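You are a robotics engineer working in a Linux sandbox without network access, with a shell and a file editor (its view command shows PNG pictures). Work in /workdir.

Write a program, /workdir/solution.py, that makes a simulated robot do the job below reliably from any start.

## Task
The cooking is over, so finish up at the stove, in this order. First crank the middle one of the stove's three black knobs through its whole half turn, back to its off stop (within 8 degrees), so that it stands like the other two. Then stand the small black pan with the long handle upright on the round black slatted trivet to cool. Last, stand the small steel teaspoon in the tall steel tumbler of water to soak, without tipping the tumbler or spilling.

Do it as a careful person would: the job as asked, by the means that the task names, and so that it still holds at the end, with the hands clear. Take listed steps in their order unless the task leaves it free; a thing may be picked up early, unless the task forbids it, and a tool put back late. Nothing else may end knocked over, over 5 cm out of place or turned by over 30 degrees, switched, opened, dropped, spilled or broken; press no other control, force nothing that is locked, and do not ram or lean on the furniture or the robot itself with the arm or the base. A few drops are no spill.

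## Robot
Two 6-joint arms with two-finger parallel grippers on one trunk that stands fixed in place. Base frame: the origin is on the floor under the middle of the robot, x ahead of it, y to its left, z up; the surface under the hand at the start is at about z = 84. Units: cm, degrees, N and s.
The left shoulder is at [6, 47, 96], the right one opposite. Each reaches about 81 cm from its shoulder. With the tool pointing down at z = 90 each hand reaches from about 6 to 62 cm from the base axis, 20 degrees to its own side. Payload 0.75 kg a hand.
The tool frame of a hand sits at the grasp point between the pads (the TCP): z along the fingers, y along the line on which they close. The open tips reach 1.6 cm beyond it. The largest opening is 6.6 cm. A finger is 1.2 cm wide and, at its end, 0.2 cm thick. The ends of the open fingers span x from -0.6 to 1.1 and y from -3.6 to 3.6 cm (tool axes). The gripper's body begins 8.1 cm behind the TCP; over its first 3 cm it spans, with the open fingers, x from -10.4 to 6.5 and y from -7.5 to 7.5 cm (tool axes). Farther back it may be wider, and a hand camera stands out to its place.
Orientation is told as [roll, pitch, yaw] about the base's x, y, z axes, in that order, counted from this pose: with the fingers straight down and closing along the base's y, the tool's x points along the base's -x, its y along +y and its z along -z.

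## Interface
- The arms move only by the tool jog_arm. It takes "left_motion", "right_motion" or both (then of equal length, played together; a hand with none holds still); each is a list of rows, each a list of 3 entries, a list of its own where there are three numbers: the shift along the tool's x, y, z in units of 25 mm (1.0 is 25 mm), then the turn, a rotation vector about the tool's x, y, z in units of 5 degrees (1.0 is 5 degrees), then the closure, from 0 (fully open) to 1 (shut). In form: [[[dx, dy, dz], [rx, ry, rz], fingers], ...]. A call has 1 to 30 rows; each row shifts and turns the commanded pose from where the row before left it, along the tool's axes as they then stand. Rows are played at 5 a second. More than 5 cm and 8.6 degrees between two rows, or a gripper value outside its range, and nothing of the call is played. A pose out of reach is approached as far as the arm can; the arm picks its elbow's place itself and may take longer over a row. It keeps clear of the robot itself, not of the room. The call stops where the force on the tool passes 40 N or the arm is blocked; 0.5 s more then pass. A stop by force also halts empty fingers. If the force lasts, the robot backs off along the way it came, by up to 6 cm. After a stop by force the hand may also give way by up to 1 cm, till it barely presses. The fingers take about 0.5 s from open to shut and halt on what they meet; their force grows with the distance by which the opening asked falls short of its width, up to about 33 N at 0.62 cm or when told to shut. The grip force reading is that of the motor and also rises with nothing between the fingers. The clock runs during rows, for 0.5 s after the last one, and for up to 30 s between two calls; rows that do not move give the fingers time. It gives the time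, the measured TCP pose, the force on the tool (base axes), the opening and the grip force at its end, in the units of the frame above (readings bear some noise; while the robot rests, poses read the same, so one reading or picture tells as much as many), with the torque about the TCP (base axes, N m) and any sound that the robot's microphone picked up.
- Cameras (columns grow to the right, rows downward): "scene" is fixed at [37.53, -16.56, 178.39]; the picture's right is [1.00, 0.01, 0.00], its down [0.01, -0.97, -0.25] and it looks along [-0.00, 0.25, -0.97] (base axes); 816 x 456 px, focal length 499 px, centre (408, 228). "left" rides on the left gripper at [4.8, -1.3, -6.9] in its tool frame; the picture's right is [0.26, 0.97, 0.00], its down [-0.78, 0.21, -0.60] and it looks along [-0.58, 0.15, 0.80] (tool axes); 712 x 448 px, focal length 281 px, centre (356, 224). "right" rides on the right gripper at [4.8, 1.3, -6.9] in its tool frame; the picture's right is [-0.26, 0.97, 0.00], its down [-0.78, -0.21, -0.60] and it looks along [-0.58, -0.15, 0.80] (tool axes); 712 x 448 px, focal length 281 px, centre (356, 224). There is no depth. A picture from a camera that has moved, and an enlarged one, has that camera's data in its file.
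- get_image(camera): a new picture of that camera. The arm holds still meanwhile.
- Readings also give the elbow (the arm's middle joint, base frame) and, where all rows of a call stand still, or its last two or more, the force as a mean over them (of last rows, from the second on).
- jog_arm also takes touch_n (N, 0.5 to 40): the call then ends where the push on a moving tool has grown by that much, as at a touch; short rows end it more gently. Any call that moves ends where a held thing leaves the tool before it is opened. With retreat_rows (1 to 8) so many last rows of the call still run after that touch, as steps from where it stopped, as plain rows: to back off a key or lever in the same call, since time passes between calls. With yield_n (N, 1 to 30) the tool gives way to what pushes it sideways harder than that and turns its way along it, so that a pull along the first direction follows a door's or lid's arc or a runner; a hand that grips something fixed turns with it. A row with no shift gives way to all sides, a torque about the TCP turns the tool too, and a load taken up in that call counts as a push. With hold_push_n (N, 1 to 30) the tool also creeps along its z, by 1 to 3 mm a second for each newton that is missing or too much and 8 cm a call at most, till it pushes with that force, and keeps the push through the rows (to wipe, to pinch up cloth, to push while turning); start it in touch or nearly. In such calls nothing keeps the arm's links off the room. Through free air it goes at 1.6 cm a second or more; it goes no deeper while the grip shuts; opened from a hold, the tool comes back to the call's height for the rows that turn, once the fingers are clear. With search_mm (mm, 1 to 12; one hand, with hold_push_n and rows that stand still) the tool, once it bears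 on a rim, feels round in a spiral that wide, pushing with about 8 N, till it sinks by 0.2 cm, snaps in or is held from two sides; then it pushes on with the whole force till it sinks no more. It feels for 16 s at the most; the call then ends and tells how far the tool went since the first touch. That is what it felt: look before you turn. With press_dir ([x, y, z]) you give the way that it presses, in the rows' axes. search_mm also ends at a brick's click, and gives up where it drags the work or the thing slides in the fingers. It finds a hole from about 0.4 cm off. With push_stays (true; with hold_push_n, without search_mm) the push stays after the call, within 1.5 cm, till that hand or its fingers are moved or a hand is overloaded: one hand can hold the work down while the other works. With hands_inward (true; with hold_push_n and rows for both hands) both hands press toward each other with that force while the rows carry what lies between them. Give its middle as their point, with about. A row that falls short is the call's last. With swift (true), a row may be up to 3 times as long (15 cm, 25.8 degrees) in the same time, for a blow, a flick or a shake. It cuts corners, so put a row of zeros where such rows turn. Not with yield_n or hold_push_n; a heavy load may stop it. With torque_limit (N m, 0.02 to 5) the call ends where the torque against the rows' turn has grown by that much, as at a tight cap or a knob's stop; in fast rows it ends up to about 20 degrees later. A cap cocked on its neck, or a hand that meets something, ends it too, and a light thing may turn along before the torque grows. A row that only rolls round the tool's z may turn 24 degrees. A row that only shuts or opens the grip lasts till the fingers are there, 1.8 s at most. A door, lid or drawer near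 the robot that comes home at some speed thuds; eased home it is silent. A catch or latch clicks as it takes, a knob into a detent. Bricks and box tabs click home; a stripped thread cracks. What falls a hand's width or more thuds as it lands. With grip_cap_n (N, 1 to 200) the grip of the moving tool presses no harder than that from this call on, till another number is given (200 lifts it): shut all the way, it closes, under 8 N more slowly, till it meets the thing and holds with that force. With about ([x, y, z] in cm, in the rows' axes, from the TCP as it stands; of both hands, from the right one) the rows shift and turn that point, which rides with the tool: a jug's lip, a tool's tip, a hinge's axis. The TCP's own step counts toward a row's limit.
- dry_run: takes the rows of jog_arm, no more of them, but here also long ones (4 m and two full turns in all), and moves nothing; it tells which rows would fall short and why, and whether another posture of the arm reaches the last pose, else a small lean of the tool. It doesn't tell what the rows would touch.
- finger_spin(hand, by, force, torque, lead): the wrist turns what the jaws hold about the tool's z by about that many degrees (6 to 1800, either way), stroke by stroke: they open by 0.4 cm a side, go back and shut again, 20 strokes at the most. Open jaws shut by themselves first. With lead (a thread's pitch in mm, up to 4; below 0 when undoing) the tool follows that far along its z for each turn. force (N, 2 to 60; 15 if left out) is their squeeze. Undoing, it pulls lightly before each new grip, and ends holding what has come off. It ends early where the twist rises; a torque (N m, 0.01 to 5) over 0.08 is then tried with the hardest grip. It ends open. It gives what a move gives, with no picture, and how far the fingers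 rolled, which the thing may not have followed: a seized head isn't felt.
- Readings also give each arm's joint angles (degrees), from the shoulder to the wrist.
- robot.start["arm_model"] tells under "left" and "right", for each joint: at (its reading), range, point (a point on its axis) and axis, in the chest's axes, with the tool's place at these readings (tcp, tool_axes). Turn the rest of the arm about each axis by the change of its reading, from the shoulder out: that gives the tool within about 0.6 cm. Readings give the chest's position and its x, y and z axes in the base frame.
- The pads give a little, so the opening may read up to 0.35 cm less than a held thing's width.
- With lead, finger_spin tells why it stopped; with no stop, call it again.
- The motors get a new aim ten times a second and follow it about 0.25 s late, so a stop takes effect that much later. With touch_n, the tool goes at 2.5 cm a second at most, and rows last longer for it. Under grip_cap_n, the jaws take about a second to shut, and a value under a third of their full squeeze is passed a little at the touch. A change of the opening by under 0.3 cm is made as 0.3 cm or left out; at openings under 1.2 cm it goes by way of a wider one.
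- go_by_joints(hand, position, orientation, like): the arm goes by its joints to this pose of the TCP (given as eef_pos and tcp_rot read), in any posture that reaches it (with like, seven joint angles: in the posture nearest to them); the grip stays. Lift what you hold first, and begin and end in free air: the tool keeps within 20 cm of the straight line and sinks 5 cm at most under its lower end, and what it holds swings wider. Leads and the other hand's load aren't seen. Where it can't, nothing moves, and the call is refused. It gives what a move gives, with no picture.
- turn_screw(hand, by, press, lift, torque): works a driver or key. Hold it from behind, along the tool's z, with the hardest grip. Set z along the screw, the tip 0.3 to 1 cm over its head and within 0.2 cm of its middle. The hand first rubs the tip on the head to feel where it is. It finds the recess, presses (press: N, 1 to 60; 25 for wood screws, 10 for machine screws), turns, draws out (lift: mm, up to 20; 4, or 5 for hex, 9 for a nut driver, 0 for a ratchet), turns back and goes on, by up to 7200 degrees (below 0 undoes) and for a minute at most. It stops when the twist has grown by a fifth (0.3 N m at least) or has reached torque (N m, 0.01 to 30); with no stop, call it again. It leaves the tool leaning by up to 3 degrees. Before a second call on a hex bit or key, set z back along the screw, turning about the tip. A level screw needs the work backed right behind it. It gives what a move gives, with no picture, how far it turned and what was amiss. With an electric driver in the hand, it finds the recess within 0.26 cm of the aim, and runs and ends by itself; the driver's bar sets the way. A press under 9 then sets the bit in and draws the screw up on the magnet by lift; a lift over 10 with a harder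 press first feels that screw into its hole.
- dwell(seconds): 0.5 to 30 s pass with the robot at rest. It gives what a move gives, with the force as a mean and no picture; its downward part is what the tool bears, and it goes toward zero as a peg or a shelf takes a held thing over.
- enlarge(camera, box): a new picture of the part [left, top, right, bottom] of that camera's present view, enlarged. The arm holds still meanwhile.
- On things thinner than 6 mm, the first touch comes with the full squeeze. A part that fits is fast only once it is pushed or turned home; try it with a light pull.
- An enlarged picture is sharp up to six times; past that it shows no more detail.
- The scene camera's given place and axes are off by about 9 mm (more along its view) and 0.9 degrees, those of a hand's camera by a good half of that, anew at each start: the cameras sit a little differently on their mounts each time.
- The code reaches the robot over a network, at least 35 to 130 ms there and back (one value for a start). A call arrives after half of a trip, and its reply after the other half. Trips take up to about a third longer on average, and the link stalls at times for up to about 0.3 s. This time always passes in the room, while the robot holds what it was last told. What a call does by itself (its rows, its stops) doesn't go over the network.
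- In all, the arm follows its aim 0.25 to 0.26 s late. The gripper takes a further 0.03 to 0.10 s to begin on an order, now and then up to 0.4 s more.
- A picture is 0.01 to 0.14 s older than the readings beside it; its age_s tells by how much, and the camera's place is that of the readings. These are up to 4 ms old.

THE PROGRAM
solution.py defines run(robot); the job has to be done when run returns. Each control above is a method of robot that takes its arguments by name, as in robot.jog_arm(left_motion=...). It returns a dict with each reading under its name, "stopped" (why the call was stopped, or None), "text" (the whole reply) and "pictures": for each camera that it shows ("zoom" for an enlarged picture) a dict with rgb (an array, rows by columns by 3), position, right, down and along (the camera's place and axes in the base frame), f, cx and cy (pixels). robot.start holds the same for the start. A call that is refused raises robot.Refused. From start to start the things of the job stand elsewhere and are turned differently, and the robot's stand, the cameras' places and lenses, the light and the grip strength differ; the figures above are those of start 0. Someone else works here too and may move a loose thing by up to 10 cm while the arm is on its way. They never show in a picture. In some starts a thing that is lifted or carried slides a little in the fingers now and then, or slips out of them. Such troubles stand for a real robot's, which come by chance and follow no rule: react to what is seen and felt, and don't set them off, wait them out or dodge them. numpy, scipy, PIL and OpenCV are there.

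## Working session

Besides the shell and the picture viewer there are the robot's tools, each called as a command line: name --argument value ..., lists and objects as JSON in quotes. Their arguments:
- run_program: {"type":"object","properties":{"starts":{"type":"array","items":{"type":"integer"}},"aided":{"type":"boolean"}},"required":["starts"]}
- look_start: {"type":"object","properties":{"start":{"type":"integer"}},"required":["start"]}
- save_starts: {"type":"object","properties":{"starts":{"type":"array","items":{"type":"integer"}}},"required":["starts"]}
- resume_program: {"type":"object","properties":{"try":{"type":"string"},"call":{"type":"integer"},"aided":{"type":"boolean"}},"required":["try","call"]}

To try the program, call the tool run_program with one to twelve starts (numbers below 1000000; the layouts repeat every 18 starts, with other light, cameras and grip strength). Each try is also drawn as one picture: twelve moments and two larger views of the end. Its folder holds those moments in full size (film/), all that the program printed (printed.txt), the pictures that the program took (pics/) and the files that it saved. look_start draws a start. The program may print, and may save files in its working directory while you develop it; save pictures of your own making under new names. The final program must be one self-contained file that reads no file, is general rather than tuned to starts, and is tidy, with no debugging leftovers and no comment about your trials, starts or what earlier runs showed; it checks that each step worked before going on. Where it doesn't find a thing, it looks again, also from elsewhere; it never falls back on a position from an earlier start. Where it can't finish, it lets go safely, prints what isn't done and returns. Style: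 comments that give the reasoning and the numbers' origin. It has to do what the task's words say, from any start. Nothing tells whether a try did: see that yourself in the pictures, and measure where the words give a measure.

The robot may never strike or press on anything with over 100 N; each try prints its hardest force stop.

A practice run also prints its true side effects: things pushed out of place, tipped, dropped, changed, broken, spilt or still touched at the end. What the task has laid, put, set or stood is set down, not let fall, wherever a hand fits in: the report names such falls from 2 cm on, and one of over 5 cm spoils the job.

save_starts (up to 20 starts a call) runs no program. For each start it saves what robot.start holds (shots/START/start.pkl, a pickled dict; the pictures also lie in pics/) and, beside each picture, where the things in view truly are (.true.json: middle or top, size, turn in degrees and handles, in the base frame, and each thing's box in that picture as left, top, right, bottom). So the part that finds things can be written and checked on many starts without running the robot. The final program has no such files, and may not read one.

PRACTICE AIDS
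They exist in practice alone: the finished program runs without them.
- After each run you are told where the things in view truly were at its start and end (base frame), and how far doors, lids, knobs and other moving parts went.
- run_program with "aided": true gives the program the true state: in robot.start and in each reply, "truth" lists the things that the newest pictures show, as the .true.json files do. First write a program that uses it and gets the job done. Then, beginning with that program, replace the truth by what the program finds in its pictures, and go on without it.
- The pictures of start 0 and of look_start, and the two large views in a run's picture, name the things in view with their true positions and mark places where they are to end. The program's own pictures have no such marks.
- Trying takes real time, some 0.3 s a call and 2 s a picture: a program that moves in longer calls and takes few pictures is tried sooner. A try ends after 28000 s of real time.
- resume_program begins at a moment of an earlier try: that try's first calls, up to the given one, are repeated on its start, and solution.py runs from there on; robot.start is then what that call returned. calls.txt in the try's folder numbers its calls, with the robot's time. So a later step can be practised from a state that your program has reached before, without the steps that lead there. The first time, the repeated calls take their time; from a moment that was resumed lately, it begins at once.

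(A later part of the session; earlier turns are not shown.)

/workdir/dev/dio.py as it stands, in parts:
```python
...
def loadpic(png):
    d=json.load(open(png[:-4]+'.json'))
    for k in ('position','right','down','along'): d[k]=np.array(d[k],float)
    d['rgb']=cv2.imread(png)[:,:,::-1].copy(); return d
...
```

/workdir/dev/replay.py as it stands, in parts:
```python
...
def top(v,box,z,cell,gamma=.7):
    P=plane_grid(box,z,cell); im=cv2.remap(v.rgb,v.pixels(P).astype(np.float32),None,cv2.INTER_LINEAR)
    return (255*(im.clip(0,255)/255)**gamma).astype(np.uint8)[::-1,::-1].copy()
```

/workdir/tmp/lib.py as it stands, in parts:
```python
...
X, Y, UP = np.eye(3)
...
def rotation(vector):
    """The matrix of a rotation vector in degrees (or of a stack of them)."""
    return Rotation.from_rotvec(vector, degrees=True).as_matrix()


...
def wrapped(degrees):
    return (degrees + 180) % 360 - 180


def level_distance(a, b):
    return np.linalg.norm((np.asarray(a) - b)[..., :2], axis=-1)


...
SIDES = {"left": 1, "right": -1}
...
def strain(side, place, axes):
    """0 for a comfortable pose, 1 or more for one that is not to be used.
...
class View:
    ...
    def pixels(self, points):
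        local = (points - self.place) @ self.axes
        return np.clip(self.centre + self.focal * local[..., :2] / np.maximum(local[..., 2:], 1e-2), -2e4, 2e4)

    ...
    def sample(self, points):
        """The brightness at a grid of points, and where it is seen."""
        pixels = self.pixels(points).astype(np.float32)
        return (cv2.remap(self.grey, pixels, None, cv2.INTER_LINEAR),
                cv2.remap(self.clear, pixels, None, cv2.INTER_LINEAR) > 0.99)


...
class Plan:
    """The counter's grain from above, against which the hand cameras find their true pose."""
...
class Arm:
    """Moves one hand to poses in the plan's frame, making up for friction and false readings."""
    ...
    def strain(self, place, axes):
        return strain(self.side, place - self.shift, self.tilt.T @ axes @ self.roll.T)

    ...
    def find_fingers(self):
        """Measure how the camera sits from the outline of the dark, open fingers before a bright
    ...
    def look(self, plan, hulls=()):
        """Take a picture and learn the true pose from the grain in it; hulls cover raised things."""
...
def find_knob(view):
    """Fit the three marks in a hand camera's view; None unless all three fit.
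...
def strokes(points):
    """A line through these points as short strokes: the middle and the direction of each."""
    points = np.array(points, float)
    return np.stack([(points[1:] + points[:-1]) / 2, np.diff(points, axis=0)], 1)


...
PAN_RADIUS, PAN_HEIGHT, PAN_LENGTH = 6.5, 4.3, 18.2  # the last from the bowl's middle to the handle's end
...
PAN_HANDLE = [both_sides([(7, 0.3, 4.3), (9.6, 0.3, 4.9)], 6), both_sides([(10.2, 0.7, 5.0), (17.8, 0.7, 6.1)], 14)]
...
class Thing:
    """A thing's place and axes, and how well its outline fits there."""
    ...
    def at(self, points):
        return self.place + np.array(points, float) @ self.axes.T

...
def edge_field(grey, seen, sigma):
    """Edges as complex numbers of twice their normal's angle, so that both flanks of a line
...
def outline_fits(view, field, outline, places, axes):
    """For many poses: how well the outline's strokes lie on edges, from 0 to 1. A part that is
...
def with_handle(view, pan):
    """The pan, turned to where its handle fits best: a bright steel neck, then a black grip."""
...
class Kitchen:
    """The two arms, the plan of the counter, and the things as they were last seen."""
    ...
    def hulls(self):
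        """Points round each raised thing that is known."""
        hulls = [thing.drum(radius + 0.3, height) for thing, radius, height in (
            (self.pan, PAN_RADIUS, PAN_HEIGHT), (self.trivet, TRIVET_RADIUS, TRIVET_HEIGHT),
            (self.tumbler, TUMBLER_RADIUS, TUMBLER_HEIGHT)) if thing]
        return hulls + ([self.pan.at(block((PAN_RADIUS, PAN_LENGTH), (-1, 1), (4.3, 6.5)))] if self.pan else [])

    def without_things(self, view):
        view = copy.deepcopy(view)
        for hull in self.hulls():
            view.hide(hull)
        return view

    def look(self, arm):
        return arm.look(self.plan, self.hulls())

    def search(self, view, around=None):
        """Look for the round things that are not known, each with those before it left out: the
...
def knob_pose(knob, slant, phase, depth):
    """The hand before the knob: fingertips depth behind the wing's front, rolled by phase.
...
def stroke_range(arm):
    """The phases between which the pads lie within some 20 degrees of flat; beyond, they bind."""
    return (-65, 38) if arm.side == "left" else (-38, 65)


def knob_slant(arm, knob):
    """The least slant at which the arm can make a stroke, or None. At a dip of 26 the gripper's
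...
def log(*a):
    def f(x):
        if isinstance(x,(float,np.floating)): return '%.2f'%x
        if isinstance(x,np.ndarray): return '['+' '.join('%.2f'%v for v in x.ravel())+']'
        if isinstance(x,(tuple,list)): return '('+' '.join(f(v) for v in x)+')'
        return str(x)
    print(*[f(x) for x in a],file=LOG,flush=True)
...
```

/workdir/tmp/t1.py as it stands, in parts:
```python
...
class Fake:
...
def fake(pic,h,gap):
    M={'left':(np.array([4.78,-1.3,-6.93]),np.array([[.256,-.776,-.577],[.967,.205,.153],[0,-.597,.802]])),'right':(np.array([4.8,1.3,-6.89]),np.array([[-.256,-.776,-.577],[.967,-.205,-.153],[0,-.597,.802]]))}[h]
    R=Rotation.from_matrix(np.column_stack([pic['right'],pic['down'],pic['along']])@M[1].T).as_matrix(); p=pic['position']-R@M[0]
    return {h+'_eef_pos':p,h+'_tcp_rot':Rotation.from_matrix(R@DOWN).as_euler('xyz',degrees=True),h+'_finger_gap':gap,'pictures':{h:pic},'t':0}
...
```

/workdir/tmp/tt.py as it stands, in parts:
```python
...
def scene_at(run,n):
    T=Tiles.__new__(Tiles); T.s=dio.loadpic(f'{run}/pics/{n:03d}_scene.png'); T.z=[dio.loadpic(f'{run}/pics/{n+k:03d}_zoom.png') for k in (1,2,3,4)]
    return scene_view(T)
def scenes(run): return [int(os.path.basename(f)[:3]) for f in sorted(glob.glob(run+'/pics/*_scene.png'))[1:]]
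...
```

```bash
cd /workdir; ls runs/035_start301 runs/035_start301/film; head -20 runs/035_start301/calls.txt | cut -c1-250; for s in 301 302 303 304 305 306 307 308 309 310 311 312; do echo "== $s $(wc -l < runs/035_start$s/calls.txt)"; grep -i -E "stop|left the tool|thud|refus" runs/035_start$s/calls.txt | cut -c1-200; done; cat dev/replay.py | head -60
```

```text
runs/035_start301:
calls.txt
film
film.png
pics
printed.txt
solution.py

runs/035_start301/film:
00_0s.png
01_22s.png
02_48s.png
03_75s.png
04_99s.png
05_119s.png
06_156s.png
07_196s.png
08_244s.png
09_278s.png
10_324s.png
11_373s.png
1 1.4 s go_by_joints
2 3.3 s go_by_joints
3 3.4 s get_image
4 3.4 s enlarge
5 3.5 s enlarge
6 3.5 s enlarge
7 3.6 s enlarge
8 8.4 s enlarge
9 8.5 s enlarge
10 8.7 s enlarge
11 8.8 s enlarge
12 9.0 s enlarge
13 12.0 s go_by_joints
14 12.9 s jog_arm
15 13.0 s get_image
16 15.3 s go_by_joints
17 17.2 s jog_arm
18 17.3 s get_image
19 19.4 s jog_arm
20 21.9 s jog_arm
== 301 246
== 302 208
== 303 191
== 304 174
== 305 191
== 306 175
== 307 200
== 308 174
== 309 181
== 310 177
== 311 175
== 312 209
"""views of a run, posed as in its log"""
import sys,glob,re,os; sys.path[:0]=['dev','tmp']
import lib; from lib import *; import dio; from t1 import Fake,fake
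def nums(s): return np.array([float(x) for x in re.findall(r'-?\d+\.?\d*',s)])
def looks(run,which=lambda l,nxt:True):
    """(file, side, view, following lines, arm, log line index)"""
    L=open(run+'/log.txt').read().split('\n'); out=[]
    files={h:sorted(glob.glob(run+f'/pics/*_{h}.png'))[1:] for h in SIDES}; cs={}; last={}
    for i,l in enumerate(L):
        w=l.split()
        if l.startswith('watch tumbler'):
            h='left'; l=last[h]
        elif len(w)>1 and w[1] in('fingers','look'): h=w[0]
        else: continue
        f=files[h].pop(0)
        if w[1]=='fingers': cs[h]=nums(l); continue
        last[h]=l
        if not which(L[i],L[i+1]): continue
        n=nums(l[l.index('shift'):]); g=re.search(r'gap (\d+\.\d+)',l); g=float(g[1]) if g else 6.59; A=Arm(Fake(fake(dio.loadpic(f),h,g)),h)
        A.shift,A.tilt,A.roll=n[:3],rotation(n[3:6]),rotation(n[6]*UP); e=cs[h]; A.seat=A.given_seat[0]+e[:3],rotation(e[3:6] if len(e)>6 else np.zeros(3))@A.given_seat[1]
        out.append((f,h,A.picture(),L[i:i+3],A,i))
    return out
class Tiles:
    def __init__(s,run,k):
        z=sorted(glob.glob(run+'/pics/*_zoom.png'))[4*k:][:4]; s.z=[dio.loadpic(f) for f in z]
        s.s=dio.loadpic([f for f in sorted(glob.glob(run+'/pics/*_scene.png')) if f<z[0]][-1])
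    def get_image(s,camera): return {'pictures':{'scene':s.s}}
    def enlarge(s,camera,box): return {'pictures':{'zoom':s.z.pop(0)}}
def scene(run,k=0): return scene_view(Tiles(run,k))
def scene_before(run,f):
    z=sorted(glob.glob(run+'/pics/*_zoom.png')); return scene(run,len([x for x in z if x<f])//4-1)
def top(v,box,z,cell,gamma=.7):
    P=plane_grid(box,z,cell); im=cv2.remap(v.rgb,v.pixels(P).astype(np.float32),None,cv2.INTER_LINEAR)
    return (255*(im.clip(0,255)/255)**gamma).astype(np.uint8)[::-1,::-1].copy()
```

View /workdir/runs/035_start301/film.png

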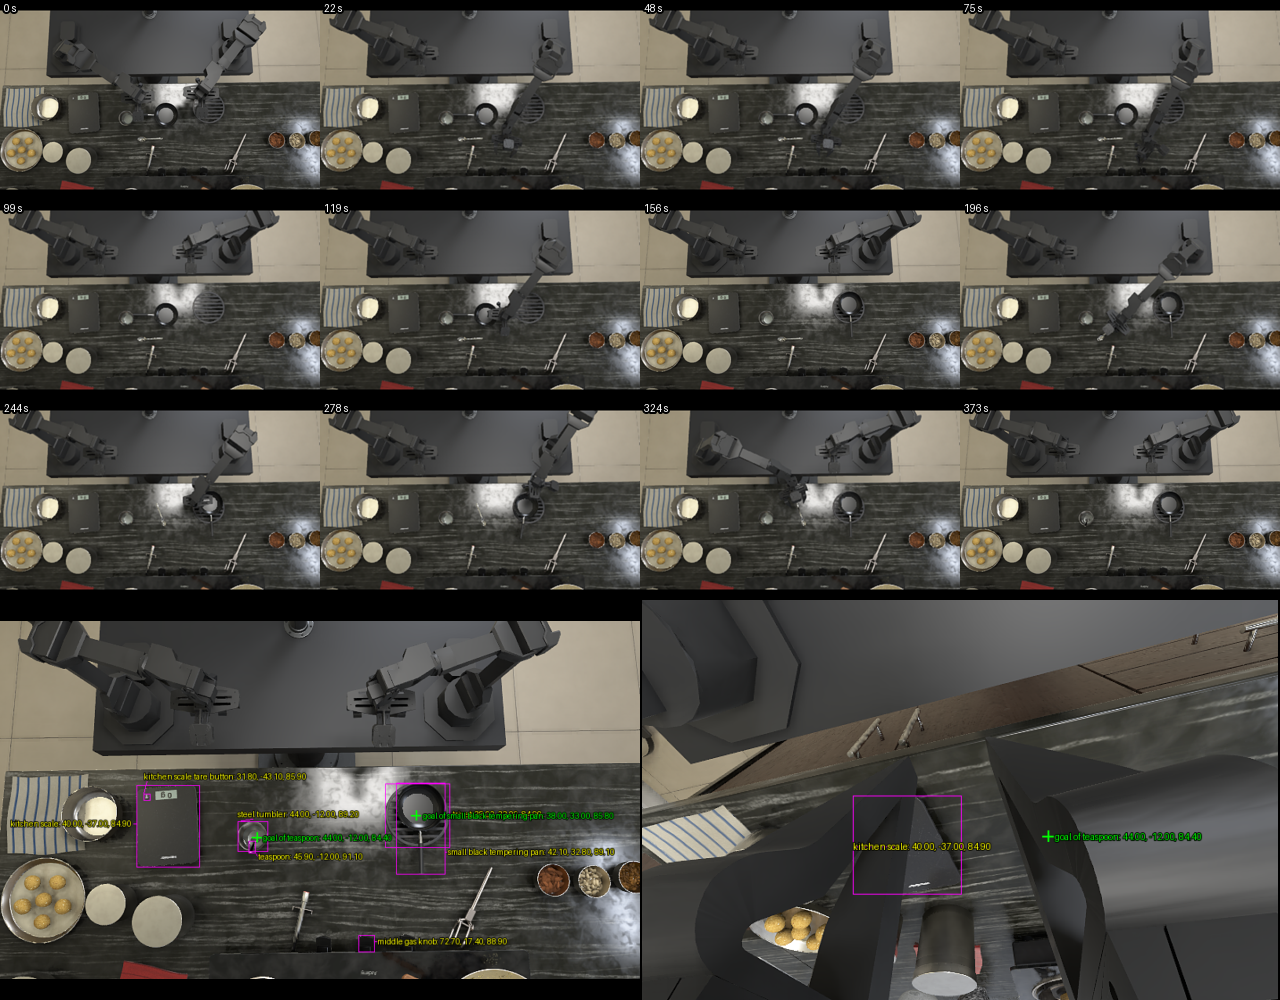

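```bash
cd /workdir && cat tmp/tt.py; ls tmp/lib.py; head -5 tmp/lib.py; ls runs/035_start301/pics | tr '\n' ' '; cat dev/mont.py
```

```text
import sys; sys.path[:0]=['dev','tmp']
from replay import *
lib.LOG=open('/dev/null','w')
def scene_at(run,n):
    T=Tiles.__new__(Tiles); T.s=dio.loadpic(f'{run}/pics/{n:03d}_scene.png'); T.z=[dio.loadpic(f'{run}/pics/{n+k:03d}_zoom.png') for k in (1,2,3,4)]
    return scene_view(T)
def scenes(run): return [int(os.path.basename(f)[:3]) for f in sorted(glob.glob(run+'/pics/*_scene.png'))[1:]]
f0=lib.find
def find(view,outline,around=None):
    c=f0(view,outline,around); d=[]
    for t in c:
        if all(level_distance(t.place,u.place)>3 for u in d): d.append(t)
    if outline is TUMBLER: print(*['%s %.2f'%(t.place[:2].round().astype(int),t.fit) for t in d[:2]],end=' | ',flush=True)
    return c
if __name__=='__main__':
  lib.find=find
  for run in sys.argv[1:]:
    run='runs/'+run; print('\n',run[5:],end=' ')
    for n in [scenes(run)[k] for k in (0,3,4)]:
        K=Kitchen.__new__(Kitchen); K.pan=K.trivet=K.tumbler=None; K.search(scene_at(run,n))
tmp/lib.py
"""Finish up at the stove: middle knob off, pan onto the trivet, teaspoon into the tumbler.

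The arms are soft and their readings are some degrees off, so nothing is done on readings alone.
The scene camera gives a plan of the counter. Each picture of a hand camera is matched to the
counter's grain in that plan, which tells where the hand really is, and the things are found in
000_left.json 000_left.png 000_right.json 000_right.png 000_scene.json 000_scene.png 003_scene.json 003_scene.png 004_zoom.json 004_zoom.png 005_zoom.json 005_zoom.png 006_zoom.json 006_zoom.png 007_zoom.json 007_zoom.png 008_zoom.json 008_zoom.png 010_zoom.json 010_zoom.png 011_zoom.json 011_zoom.png 012_zoom.json 012_zoom.png 013_zoom.json 013_zoom.png 016_left.json 016_left.png 020_left.json 020_left.png 024_left.json 024_left.png 038_left.json 038_left.png 053_left.json 053_left.png 068_left.json 068_left.png 072_scene.json 072_scene.png 073_zoom.json 073_zoom.png 074_zoom.json 074_zoom.png 075_zoom.json 075_zoom.png 076_zoom.json 076_zoom.png 081_left.json 081_left.png 084_left.json 084_left.png 092_left.json 092_left.png 096_left.json 096_left.png 098_left.json 098_left.png 101_left.json 101_left.png 103_left.json 103_left.png 105_left.json 105_left.png 106_scene.json 106_scene.png 107_zoom.json 107_zoom.png 108_zoom.json 108_zoom.png 109_zoom.json 109_zoom.png 110_zoom.json 110_zoom.png 118_scene.json 118_scene.png 119_zoom.json 119_zoom.png 120_zoom.json 120_zoom.png 121_zoom.json 121_zoom.png 122_zoom.json 122_zoom.png 127_left.json 127_left.png 130_left.json 130_left.png 140_left.json 140_left.png 143_left.json 143_left.png 153_left.json 153_left.png 159_scene.json 159_scene.png 160_zoom.json 160_zoom.png 161_zoom.json 161_zoom.png 162_zoom.json 162_zoom.png 163_zoom.json 163_zoom.png 168_left.json 168_left.png 170_left.json 170_left.png 177_left.json 177_left.png 180_left.json 180_left.png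 182_left.json 182_left.png 184_left.json 184_left.png 185_scene.json 185_scene.png 186_zoom.json 186_zoom.png 187_zoom.json 187_zoom.png 188_zoom.json 188_zoom.png 189_zoom.json 189_zoom.png 197_scene.json 197_scene.png 198_zoom.json 198_zoom.png 199_zoom.json 199_zoom.png 200_zoom.json 200_zoom.png 201_zoom.json 201_zoom.png 205_left.json 205_left.png 207_left.json 207_left.png 215_left.json 215_left.png 218_left.json 218_left.png 220_left.json 220_left.png 223_left.json 223_left.png 224_scene.json 224_scene.png 225_zoom.json 225_zoom.png 226_zoom.json 226_zoom.png 227_zoom.json 227_zoom.png 228_zoom.json 228_zoom.png 235_scene.json 235_scene.png 236_zoom.json 236_zoom.png 237_zoom.json 237_zoom.png 238_zoom.json 238_zoom.png 239_zoom.json 239_zoom.png 242_right.json 242_right.png 246_right.json 246_right.png 250_right.json 250_right.png 259_right.json 259_right.png 263_left.json 263_left.png 265_right.json 265_right.png 266_left.json 266_left.png 272_left.json 272_left.png 276_scene.json 276_scene.png 277_zoom.json 277_zoom.png 278_zoom.json 278_zoom.png 279_zoom.json 279_zoom.png 280_zoom.json 280_zoom.png import sys,cv2,numpy as np,glob,os
# mont.py out cols scale files...
out,cols,sc=sys.argv[1],int(sys.argv[2]),float(sys.argv[3]); ims=[]
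for f in sys.argv[4:]:
    im=cv2.imread(f); im=cv2.resize(im,None,fx=sc,fy=sc,interpolation=cv2.INTER_AREA); cv2.putText(im,f.split('/')[1][:12]+' '+os.path.basename(f)[:-4] if '/' in f else f,(3,13),0,0.45,(0,255,255),1); ims.append(im)
H=max(i.shape[0] for i in ims);W=max(i.shape[1] for i in ims); rows=(len(ims)+cols-1)//cols
M=np.zeros((rows*H,cols*W,3),np.uint8)
for k,i in enumerate(ims): M[k//cols*H:k//cols*H+i.shape[0],k%cols*W:k%cols*W+i.shape[1]]=i
cv2.imwrite(out,M)
```

```bash
cd /workdir && cat > tmp/pp.py <<'E'
import sys; sys.path[:0]=['dev','tmp']
from tt import *
for run in sys.argv[1:]:
    run='runs/'+run; print('==',run[5:])
    for n in scenes(run):
        K=Kitchen.__new__(Kitchen); K.pan=K.trivet=K.tumbler=None; K.search(scene_at(run,n))
        p,t=K.pan,K.trivet
        f=lambda x:'None' if not x else '%s az %.0f fit %.2f'%(x.place.round(1),x.azimuth,x.fit)
        print(n,'pan',f(p),'| trivet',f(t),'| tumbler',f(K.tumbler), '| d %.2f %.2f'%(level_distance(p.place,t.place),level_distance(p.at(5.9*X),t.place)) if p and t else '',flush=True)
E
nproc; python3 tmp/pp.py 035_start301
```

```text
2
== 035_start301
3 pan [42.3  9.2 84. ] az -88 fit 0.79 | trivet [37.9 33.3 84. ] az 0 fit 0.76 | tumbler [ 44.5 -11.7  84. ] az 0 fit 0.79 | d 24.55 30.39
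72 pan [42.3  9.2 84. ] az -88 fit 0.79 | trivet [37.9 33.3 84. ] az 0 fit 0.76 | tumbler [ 44.5 -11.7  84. ] az 0 fit 0.79 | d 24.55 30.39
106 pan [36.1 33.6 85.8] az -1 fit 0.56 | trivet [37.9 33.3 84. ] az 0 fit 0.73 | tumbler [ 44.5 -11.7  84. ] az 0 fit 0.82 | d 1.91 4.03
118 pan [36.3 33.2 85.8] az -0 fit 0.73 | trivet [37.9 33.3 84. ] az 0 fit 0.66 | tumbler [ 44.5 -11.7  84. ] az 0 fit 0.82 | d 1.64 4.26
159 pan [36.3 33.2 85.8] az 90 fit 0.74 | trivet [37.9 33.3 84. ] az 0 fit 0.66 | tumbler [ 44.5 -11.7  84. ] az 0 fit 0.82 | d 1.60 6.07
185 pan [37.1 31.6 85.8] az -12 fit 0.58 | trivet [37.9 33.4 84. ] az 0 fit 0.67 | tumbler [ 44.5 -11.7  84. ] az 0 fit 0.82 | d 1.93 5.84
197 pan [37.4 31.1 85.8] az -11 fit 0.78 | trivet [37.9 33.4 84. ] az 0 fit 0.66 | tumbler [ 44.5 -11.7  84. ] az 0 fit 0.82 | d 2.36 6.35
224 pan [36.  33.8 85.8] az -3 fit 0.61 | trivet [37.9 33.3 84. ] az 0 fit 0.71 | tumbler [ 44.5 -11.7  84. ] az 0 fit 0.82 | d 2.02 3.94
235 pan [36.2 33.3 85.8] az -3 fit 0.76 | trivet [37.9 33.3 84. ] az 0 fit 0.66 | tumbler [ 44.5 -11.7  84. ] az 0 fit 0.82 | d 1.70 4.20
276 pan [36.2 33.3 85.8] az -3 fit 0.77 | trivet [37.9 33.3 84. ] az 0 fit 0.66 | tumbler [ 44.5 -11.7  84. ] az 0 fit 0.76 | d 1.70 4.21
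```

```bash
cd /workdir && cat > tmp/hh.py <<'E'
import sys; sys.path[:0]=['dev','tmp']
from tt import *
run='runs/035_start301'; ims=[]
for n in (118,159,235):
    v=scene_at(run,n); K=Kitchen.__new__(Kitchen); K.pan=K.trivet=K.tumbler=None; K.search(v)
    pan=Thing(K.pan.place)
    axes = pan.axes @ rotation(np.outer(np.arange(0, 360, 0.5), UP))
    field = edge_field(v.grey, v.clear > 0, 1.0)
    fits = outline_fits(v, field, PAN_HANDLE, np.tile(pan.place, (len(axes), 1)), axes)
    neck, grip = (v.sample(pan.place + (part[:, 0] * [1, 0, 1]) @ axes.transpose(0, 2, 1))[0].mean(1) for part in PAN_HANDLE)
    tot=fits+0.4*np.tanh(neck-grip); t=tot.copy()
    for _ in range(3):
        k=t.argmax(); print(n,k/2,'fit %.2f neck %.2f grip %.2f tot %.2f'%(fits[k],neck[k],grip[k],tot[k])); t[(np.arange(720)-k+20)%720<40]=-9
    ims.append(top(v,(20,12,60,56),90.5,0.09))
cv2.imwrite('tmp/hh.png',np.hstack(ims)[...,::-1])
E
python3 tmp/hh.py
```

```text
118 359.5 fit 0.57 neck 5.42 grip 4.72 tot 0.81
118 90.0 fit 0.59 neck 4.69 grip 4.15 tot 0.78
118 57.0 fit 0.09 neck 4.39 grip 4.25 tot 0.14
159 90.0 fit 0.63 neck 4.70 grip 4.18 tot 0.82
159 359.5 fit 0.57 neck 5.41 grip 4.71 tot 0.81
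159 57.5 fit 0.08 neck 4.39 grip 4.24 tot 0.14
235 357.5 fit 0.70 neck 5.23 grip 4.59 tot 0.93
235 89.5 fit 0.61 neck 4.69 grip 4.23 tot 0.79
235 57.0 fit 0.09 neck 4.40 grip 4.24 tot 0.15
```

View /workdir/tmp/hh.png

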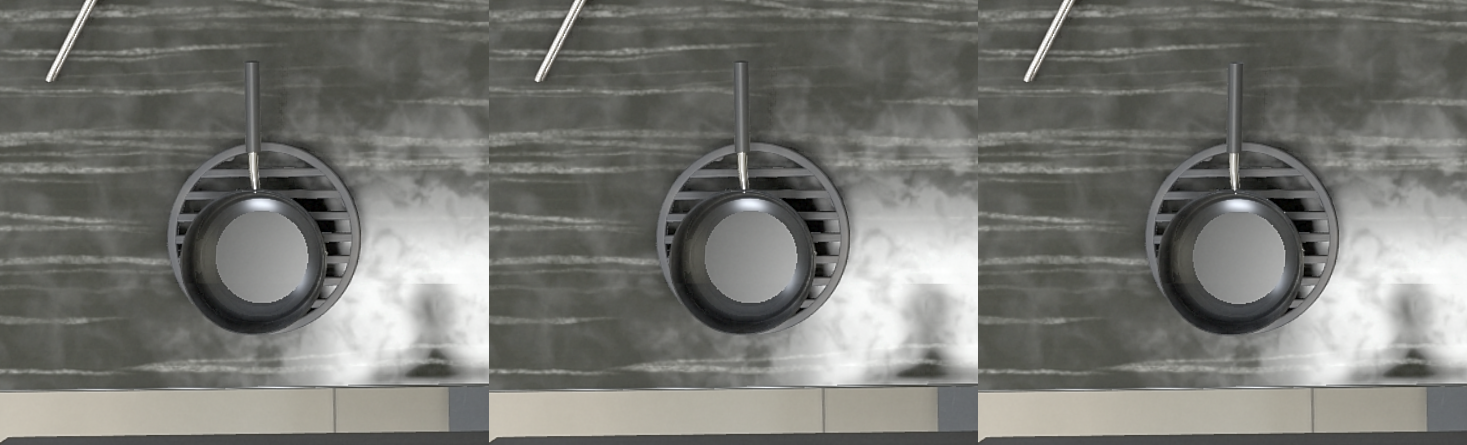

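```bash
cd /workdir; cat > tmp/hc.py <<'E'
import sys,pickle; sys.path[:0]=['dev','tmp']
from tt import *
part=int(sys.argv[1]); out=[]
runs=sorted(sum((glob.glob(f'runs/{r}_start*') for r in ('035','030','034','029','025','024')),[]))[part::2]
for run in runs:
    ns=scenes(run)
    for n in sorted({ns[0],ns[min(3,len(ns)-1)],ns[-1]}):
        try: v=scene_at(run,n)
        except Exception as e: print(run,n,e); continue
        K=Kitchen.__new__(Kitchen); K.pan=K.trivet=None; K.tumbler=Thing([44,-17,84]); K.search(v)
        if not K.pan: print(run,n,'no pan'); continue
        c=v.pixels(K.pan.place).astype(int); a=np.maximum(c-260,0); b=c+260
        v.rgb=v.rgb[a[1]:b[1],a[0]:b[0]].copy(); v.grey=v.grey[a[1]:b[1],a[0]:b[0]].copy(); v.clear=v.clear[a[1]:b[1],a[0]:b[0]].copy(); v.centre=v.centre-a
        out.append((run[5:],n,v,K.pan))
pickle.dump(out,open(f'tmp/hc{part}.pkl','wb')); print(len(out))
E
(OMP_NUM_THREADS=1 timeout 560 python3 tmp/hc.py 0 & OMP_NUM_THREADS=1 timeout 560 python3 tmp/hc.py 1; wait); grep -n "def with_handle" -A14 src/f_things.py
```

```text
78
81
151:def with_handle(view, pan):
152-    """The pan, turned to where its handle fits best: a bright steel neck, then a black grip."""
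153-    axes = pan.axes @ rotation(np.outer(np.arange(0, 360, 0.5), UP))
154-    field = edge_field(view.grey, view.clear > 0, 1.0)
155-    fits = outline_fits(view, field, PAN_HANDLE, np.tile(pan.place, (len(axes), 1)), axes)
156-    neck, grip = (view.sample(pan.place + (part[:, 0] * [1, 0, 1]) @ axes.transpose(0, 2, 1))[0].mean(1)
157-                  for part in PAN_HANDLE)
158-    fits += 0.4 * np.tanh(neck - grip)
159-    log("handle", azimuth_of(axes[fits.argmax(), :, 0]), fits.max(), np.roll(fits, -fits.argmax())[30:-30].max())
160-    return Thing(pan.place, axes[fits.argmax()], pan.fit)
```

```bash
cd /workdir && cat > tmp/hs.py <<'E'
import sys,pickle; sys.path[:0]=['dev','tmp']
from tt import *
D=pickle.load(open('tmp/hc0.pkl','rb'))+pickle.load(open('tmp/hc1.pkl','rb'))
AZ=np.arange(0,360,0.5); AX=rotation(np.outer(AZ,UP))
END=strokes([(18.2,y,6.1) for y in (-0.5,-0.17,0.17,0.5)])
def feats(v,pan):
    field=edge_field(v.grey,v.clear>0,1.0); P=np.tile(pan.place,(720,1))
    F={}
    f=lambda parts:outline_fits(v,field,parts,P,AX)
    F['all']=f(PAN_HANDLE)
    n,g=PAN_HANDLE
    F['n1'],F['n2'],F['g1'],F['g2']=f([n[:6]]),f([n[6:]]),f([g[:14]]),f([g[14:]])
    F['end']=np.max([f([END+[[d,0,0],[0,0,0]]]) for d in (-0.3,-0.15,0,0.15,0.3)],0)
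    s=lambda pts:v.sample(pan.place+np.array(pts,float)@AX.transpose(0,2,1))[0]
    F['neck']=s(n[:,0]*[1,0,1]).mean(1); gr=s(g[:14,0]*[1,0,1]); F['grip']=gr.mean(1); F['gsd']=gr.std(1)
    F['tip']=s([(9.0,0,4.8),(9.3,0,4.85),(9.5,0,4.9)]).mean(1); F['root']=s([(10.3,0,5.2),(10.6,0,5.25),(10.9,0,5.3)]).mean(1)
    F['beside']=np.maximum(s([(x,0.9,4.6) for x in np.linspace(7.2,9.4,6)]).mean(1),s([(x,-0.9,4.6) for x in np.linspace(7.2,9.4,6)]).mean(1))
    return F
R=[(r,n,pan,feats(v,Thing(pan.place))) for r,n,v,pan in D]
pickle.dump(R,open('tmp/hs.pkl','wb'))
E
python3 tmp/hs.py; cat > tmp/hs2.py <<'E'
import sys,pickle; sys.path[:0]=['dev','tmp']
from tt import *
R=pickle.load(open('tmp/hs.pkl','rb')); AZ=np.arange(0,360,0.5)
S={'now':lambda F:F['all']+0.4*np.tanh(F['neck']-F['grip']),
 '+end':lambda F:F['all']+0.4*np.tanh(F['neck']-F['grip'])+0.3*F['end'],
 '+end.5':lambda F:F['all']+0.4*np.tanh(F['neck']-F['grip'])+0.5*F['end'],
 '+sd':lambda F:F['all']+0.4*np.tanh(F['neck']-F['grip'])-F['gsd'],
 '+joint':lambda F:F['all']+0.4*np.tanh(F['neck']-F['grip'])+0.4*np.tanh(F['tip']-F['root']),
 '+end+sd':lambda F:F['all']+0.4*np.tanh(F['neck']-F['grip'])+0.3*F['end']-F['gsd'],
 'min':lambda F:F['all']+0.4*np.tanh(F['neck']-F['grip'])+0.4*np.minimum(F['g1'],F['g2']),
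 'beside':lambda F:F['all']+0.4*np.tanh(F['neck']-F['grip'])+0.4*np.tanh(F['neck']-F['beside']),
 'end+beside':lambda F:F['all']+0.4*np.tanh(F['neck']-F['grip'])+0.4*np.tanh(F['neck']-F['beside'])+0.3*F['end'],
}
for name,s in S.items():
    M=[]
    for r,n,pan,F in R:
        if r in('030_start102','030_start111') and pan.place[2]>85: continue
        exp=0 if pan.place[2]>85 else -90
        t=s(F); near=np.abs(wrapped(AZ-exp))<25
        M.append((round(float(t[near].max()-t[~near].max()),2),r,n,float(wrapped(AZ[near][t[near].argmax()])),float(wrapped(AZ[~near][t[~near].argmax()]))))
    M.sort(); print(name,'median',np.median([m[0] for m in M]),'p10',np.percentile([m[0] for m in M],10)); print('   ',M[:6])
E
python3 tmp/hs2.py
```

```text
now median 0.43 p10 0.11
    [(0.0, '035_start308', 201, -2.5, 89.5), (0.02, '035_start308', 119, -2.5, 89.5), (0.03, '025_start19', 417, 3.0, 90.5), (0.03, '035_start301', 118, -0.5, 90.0), (0.04, '029_start41', 220, 9.5, 89.0), (0.05, '025_start19', 129, 3.0, 90.5)]
+end median 0.59 p10 0.354
    [(0.21, '034_start210', 119, 4.0, 80.5), (0.21, '034_start210', 203, 5.5, 80.5), (0.22, '025_start20', 114, 1.0, 97.5), (0.22, '025_start20', 197, 1.0, 98.0), (0.25, '034_start102', 203, 1.5, 78.0), (0.25, '035_start302', 133, 7.0, -180.0)]
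+end.5 median 0.7 p10 0.454
    [(0.17, '035_start302', 133, 7.0, -180.0), (0.27, '025_start20', 114, 1.0, 97.5), (0.27, '025_start20', 197, 1.0, 98.0), (0.28, '034_start210', 119, 5.5, 80.5), (0.29, '034_start210', 203, 5.5, 80.5), (0.33, '035_start303', 118, 3.5, -83.5)]
+sd median 0.51 p10 0.19
    [(0.05, '029_start41', 220, 9.5, 89.0), (0.06, '029_start41', 122, 9.5, 89.0), (0.1, '035_start301', 118, -0.5, 90.0), (0.11, '035_start308', 201, -2.5, 89.5), (0.12, '034_start112', 266, 2.0, 88.5), (0.13, '034_start102', 203, 1.5, 78.0)]
+joint median 0.58 p10 0.26
    [(0.09, '035_start301', 118, -0.5, 90.0), (0.11, '035_start308', 201, -2.5, 89.5), (0.12, '035_start301', 276, -2.5, 89.5), (0.13, '025_start19', 417, 4.5, 90.5), (0.13, '035_start308', 119, -2.5, 89.5), (0.15, '025_start19', 129, 3.0, 90.5)]
+end+sd median 0.72 p10 0.44
    [(0.27, '034_start210', 203, 4.0, 80.0), (0.29, '029_start41', 122, 9.0, 89.0), (0.3, '029_start41', 220, 9.0, 89.0), (0.3, '034_start210', 119, 4.0, 80.0), (0.32, '034_start102', 203, 1.5, 78.0), (0.35, '034_start112', 266, 2.0, 88.5)]
min median 0.48 p10 0.114
    [(-0.13, '029_start41', 220, 9.5, 89.0), (-0.11, '029_start41', 122, 9.5, 89.0), (-0.11, '035_start308', 201, -2.5, 89.5), (-0.08, '035_start301', 118, -1.0, 90.0), (-0.08, '035_start308', 119, -2.5, 89.5), (-0.05, '025_start19', 417, 3.0, 90.5)]
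beside median 0.57 p10 0.314
    [(0.17, '025_start19', 417, 4.5, 90.5), (0.18, '025_start19', 129, 3.5, 90.5), (0.19, '029_start19', 120, 8.5, 90.5), (0.23, '035_start308', 201, -2.5, 89.5), (0.24, '035_start301', 118, -0.5, 90.0), (0.24, '035_start308', 119, -2.5, 89.5)]
end+beside median 0.77 p10 0.54
    [(0.32, '035_start302', 133, 7.0, -180.0), (0.4, '034_start102', 203, 2.0, -83.5), (0.4, '035_start303', 118, 3.5, -83.5), (0.41, '034_start210', 119, 5.5, 80.5), (0.42, '034_start210', 203, 5.5, 80.5), (0.46, '029_start41', 122, 9.5, 89.0)]
```

```bash
cd /workdir && python3 - <<'E'
import re
p='src/f_things.py'; s=open(p).read()
old=s[s.index('def with_handle'):s.index('    log("handle"')]
new='''def with_handle(view, pan):
    """The pan, turned to where its handle fits best. A slat of the trivet and a streak of the grain
    may have the same edges, but only the handle has a bright steel neck, an even grip and an end."""
    axes = pan.axes @ rotation(np.outer(np.arange(0, 360, 0.5), UP))
    field, places = edge_field(view.grey, view.clear > 0, 1.0), np.tile(pan.place, (len(axes), 1))
    neck, left, right, grip = (view.sample(pan.place + points @ axes.transpose(0, 2, 1))[0] for points in (
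        *(np.linspace([7.2, y, 4.35], [9.4, y, 4.85], 6) for y in (0, 0.9, -0.9)), PAN_HANDLE[1][:, 0] * [1, 0, 1]))
    darker = grip.mean(1), np.maximum(left.mean(1), right.mean(1))
    ends = [outline_fits(view, field, [strokes(np.linspace([x, -0.5, 6.1], [x, 0.5, 6.1], 4))], places, axes)
            for x in PAN_LENGTH + np.linspace(-0.3, 0.3, 5)]  # the pan's place is that much in doubt
    fits = outline_fits(view, field, PAN_HANDLE, places, axes) - grip.std(1)
    fits += 0.4 * np.tanh(neck.mean(1) - darker).sum(0) + 0.3 * np.max(ends, 0)
'''
open(p,'w').write(s.replace(old,new))
E
cat dev/build.sh; cp solution.py tmp/keep_solution.py; dev/build.sh tmp/lib.py; cat > tmp/hs3.py <<'E'
import sys,pickle; sys.path[:0]=['dev','tmp']
from tt import *
D=pickle.load(open('tmp/hc0.pkl','rb'))+pickle.load(open('tmp/hc1.pkl','rb'))
M=[]; last=[]
lib.log=lambda *a:last.append(a)
for r,n,v,pan in D:
    p=lib.with_handle(v,Thing(pan.place)); a=last[-1]
    M.append((round(float(a[2]-a[3]),2),r,n,round(float(p.azimuth),1),round(float(pan.azimuth),1)))
M.sort(); print(np.percentile([m[0] for m in M],[0,10,50])); print(*M[:8],sep='\n')
print('changed:',*[m for m in M if abs(wrapped(m[3]-m[4]))>1.6],sep='\n')
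E
python3 tmp/hs3.py; cmp solution.py tmp/final_v2.py
```

```text
#!/bin/bash
# build.sh out [extra dev files]
out=$1; shift; cd /workdir; cat src/[a-z]_*.py dev/dbg.py "$@" > $out
[0.41 0.63 0.88]
(0.41, '034_start210', 3, -90.5, -90.5)
(0.45, '034_start210', 203, 4.5, 4.5)
(0.47, '029_start41', 122, 9.5, 9.5)
(0.48, '029_start41', 220, 9.5, 9.5)
(0.48, '034_start210', 119, 4.0, 4.0)
(0.49, '034_start102', 203, 1.5, 2.5)
(0.56, '034_start112', 266, 2.0, 2.0)
(0.59, '030_start102', 120, 2.5, 2.5)
changed:
```

```bash
cd /workdir; cat > tmp/seq.py <<'E'
import sys,glob,os
for run in sys.argv[1:]:
    s=''
    for f in sorted(glob.glob(f'runs/{run}/pics/*.png'))[3:]:
        k=os.path.basename(f)[4:-4]; s+={'scene':' S','zoom':'','left':'l','right':'r'}[k]
    print(run,s)
E
python3 tmp/seq.py $(cd runs; ls -d 035_start*)
cat > tmp/rows.py <<'E'
import sys; sys.path[:0]=['dev','tmp']
from tt import *
rows=[]
for run in sys.argv[2:]:
    r=[]
    for n in scenes('runs/'+run)[3:]:
        im=top(scene_at('runs/'+run,n),(26,-24,72,22),84.5,0.2); cv2.putText(im,f'{run[9:]} {n}',(3,13),0,0.45,(255,255,0),1); r.append(im)
    rows.append(r)
w=max(map(len,rows)); cv2.imwrite(sys.argv[1],np.vstack([np.hstack(r+[r[0]*0]*(w-len(r))) for r in rows])[...,::-1])
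E
python3 tmp/rows.py tmp/rows.png 035_start302 035_start303 035_start305 035_start307 035_start312
```

```text
035_start301  Sllllll Sllllllll S Slllll Sllllll S Sllllll S Srrrrlrll S
035_start302  Sllrrlllll Sl Sllllllll S Sll Slllll Srrrlrll S
035_start303  Sllllll Sllllllll S Sll Slllll Srrrrlrll S
035_start304  Sllllll Sllllllll S Slllll Srrrrlrll S
035_start305  Sllllll Sllllllll S Sll Slllll Srrrrlrll S
035_start306  Sllllll Sllllllll S Slllll Srrrrlrll S
035_start307  Sllllll Sllllllll S Sllll Slll Srrrrlrll S
035_start308  Sllllll Sllllllll S Slllll Srrrrlrll S
035_start309  Sllllll Sllllllll S Slllll Srrrrlrll S
035_start310  Sllllll Sllllllll S Slllll Srrrrlrll S
035_start311  Sllllll Sllllllll S Slllll Srrrrlrll S
035_start312  Sllllll Sllllllll S Sllll Slll Srrrrlrlrlrll S
```

View /workdir/tmp/rows.png

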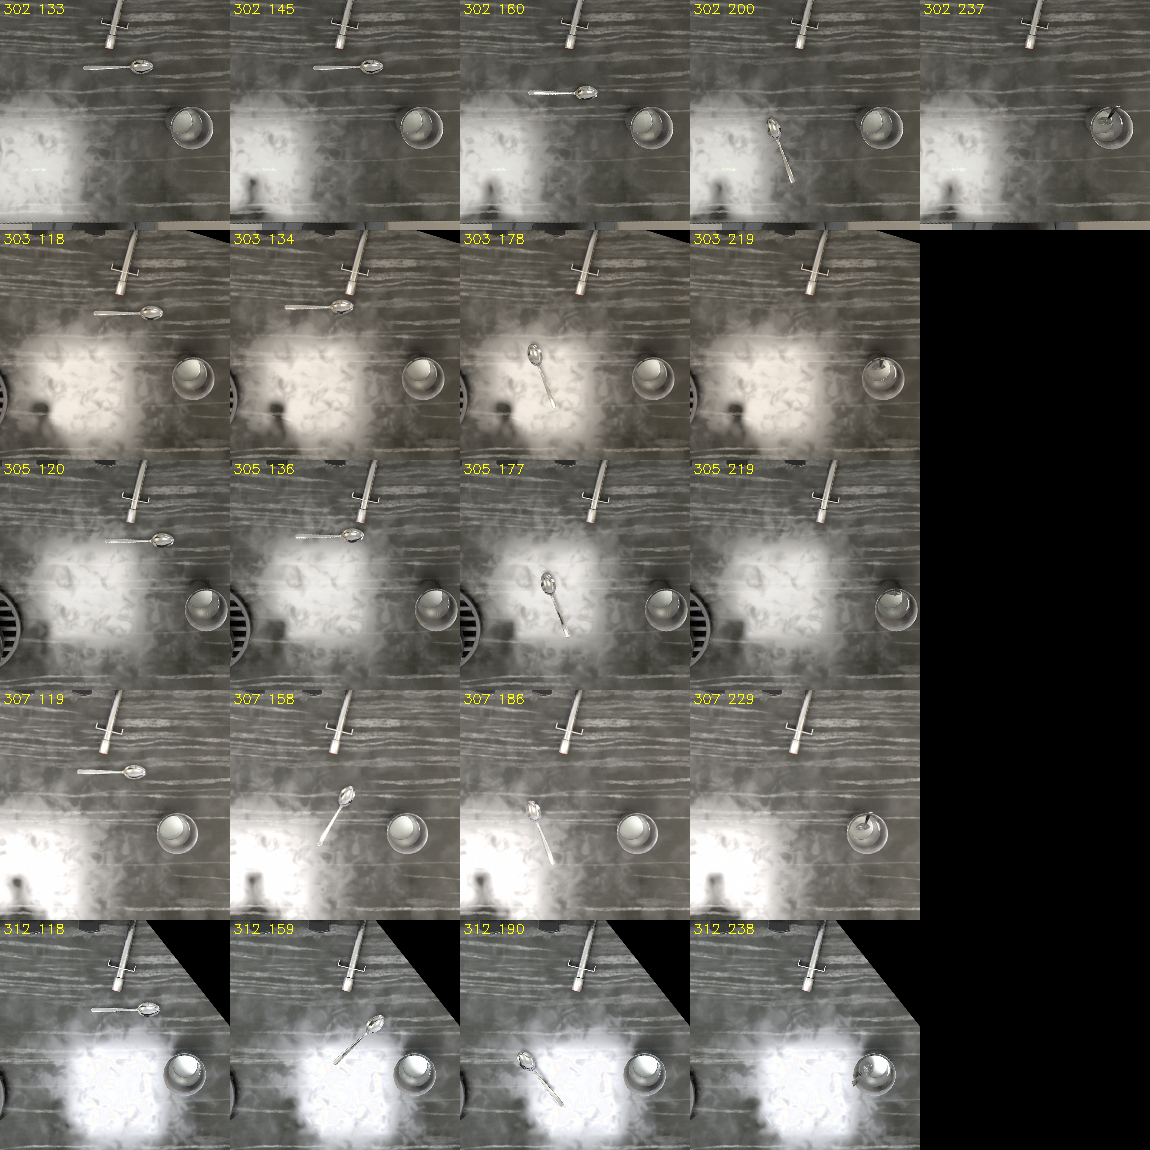

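```bash
cd /workdir && ls runs/035_start302/pics | grep png | sed -n 14,26p; cat tmp/t1.py | head -20; cat > tmp/k302.py <<'E'
import sys; sys.path[:0]=['dev','tmp']
from tt import *
run='runs/'+sys.argv[1]
v=scene_at(run,scenes(run)[0]); K=Kitchen.__new__(Kitchen); K.pan=K.trivet=K.tumbler=None; K.search(v); plan=Plan(K.without_things(v))
fs=[f for f in sorted(glob.glob(run+'/pics/*.png'))[3:] if f.endswith(('left.png','right.png'))][:6]; A={}
for f in fs:
    h=f.split('_')[-1][:-4]; F=Fake(fake(dio.loadpic(f),h,6.59))
    if h not in A:
        A[h]=Arm(F,h); A[h].find_fingers(); print(f,'seat',A[h].seat is not None); continue
    a=A[h]; a.robot=F; view=a.look(plan,K.hulls()); k=find_knob(view)
    print(f,'shift',a.shift.round(2),'fix',a.last_fix is not None,k and (k.front.round(2),round(k.azimuth,1),round(k.left,1),knob_slant(a,k)))
    if k:
        print('   best strain',min(max(a.strain(*knob_pose(k,s,p,d)) for p,d in itertools.product(stroke_range(a),(-2,1.9))) for s in itertools.product(np.arange(0,-23,-2)*SIDES[h],(26,28,30,33))))
E
python3 tmp/k302.py 035_start302; python3 dev/mont.py tmp/m.png 2 1 $(ls runs/035_start302/pics/*_{left,right}.png | sort | sed -n '4p;6,8p')
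```

```text
016_left.png
020_left.png
026_right.png
030_right.png
035_left.png
039_left.png
054_left.png
069_left.png
084_left.png
087_scene.png
088_zoom.png
089_zoom.png
090_zoom.png
import sys,time; sys.path[:0]=['dev','tmp']
from lib import *; import dio, pickle
class Fake:
    def __init__(s,st): s.start=st
    def get_image(s,camera): return s.start
def fake(pic,h,gap):
    M={'left':(np.array([4.78,-1.3,-6.93]),np.array([[.256,-.776,-.577],[.967,.205,.153],[0,-.597,.802]])),'right':(np.array([4.8,1.3,-6.89]),np.array([[-.256,-.776,-.577],[.967,-.205,-.153],[0,-.597,.802]]))}[h]
    R=Rotation.from_matrix(np.column_stack([pic['right'],pic['down'],pic['along']])@M[1].T).as_matrix(); p=pic['position']-R@M[0]
    return {h+'_eef_pos':p,h+'_tcp_rot':Rotation.from_matrix(R@DOWN).as_euler('xyz',degrees=True),h+'_finger_gap':gap,'pictures':{h:pic},'t':0}
if __name__=='__main__':
    for f,h in (('005_start0/pics/005_left','left'),('005_start0/pics/020_right','right'),('006_start3/pics/014_left','left'),('006_start3/pics/020_left','left')):
        A=Arm(Fake(fake(dio.loadpic('runs/'+f+'.png'),h,6.59)),h); t=time.time(); A.find_fingers(); print(time.time()-t)
    D='runs/006_start3/pics/'
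    plan=Plan([View(dio.loadpic(D+'00%d_zoom.png'%i)) for i in (4,5,6,7)])
    for n,gap in ((20,6.6),(22,6.6),(24,6.6),(28,6.6),(32,6.6),(38,6.6),(40,1.4),(44,1.4),(47,1.4),(49,1.4),(58,4.6),(60,4.6),(66,3.3),(69,3.3),(75,3.3),(83,0),(85,0),(92,0),(95,0),(100,0),(102,0),(105,2.6),(107,2.6)):
        A.robot.start=fake(dio.loadpic(D+'%03d_left.png'%n),'left',gap); t=time.time(); A.look(plan); print(n,round(time.time()-t,1),end=' ')
runs/035_start302/pics/016_left.png seat True
runs/035_start302/pics/020_left.png shift [0. 0. 0.] fix False None
runs/035_start302/pics/026_right.png seat True
runs/035_start302/pics/030_right.png shift [-1.51 -2.12 -0.7 ] fix True None
runs/035_start302/pics/035_left.png shift [-1.87 -0.75 -0.79] fix True (array([73.84, 15.38, 88.55]), 0.5, 179.4, (-12, 26))
   best strain 0.9579011942680005
runs/035_start302/pics/039_left.png shift [-1.6   0.35 -0.9 ] fix True (array([73.33, 15.79, 88.76]), 0.4, 179.9, (-12, 26))
   best strain 0.8272818955810273
```

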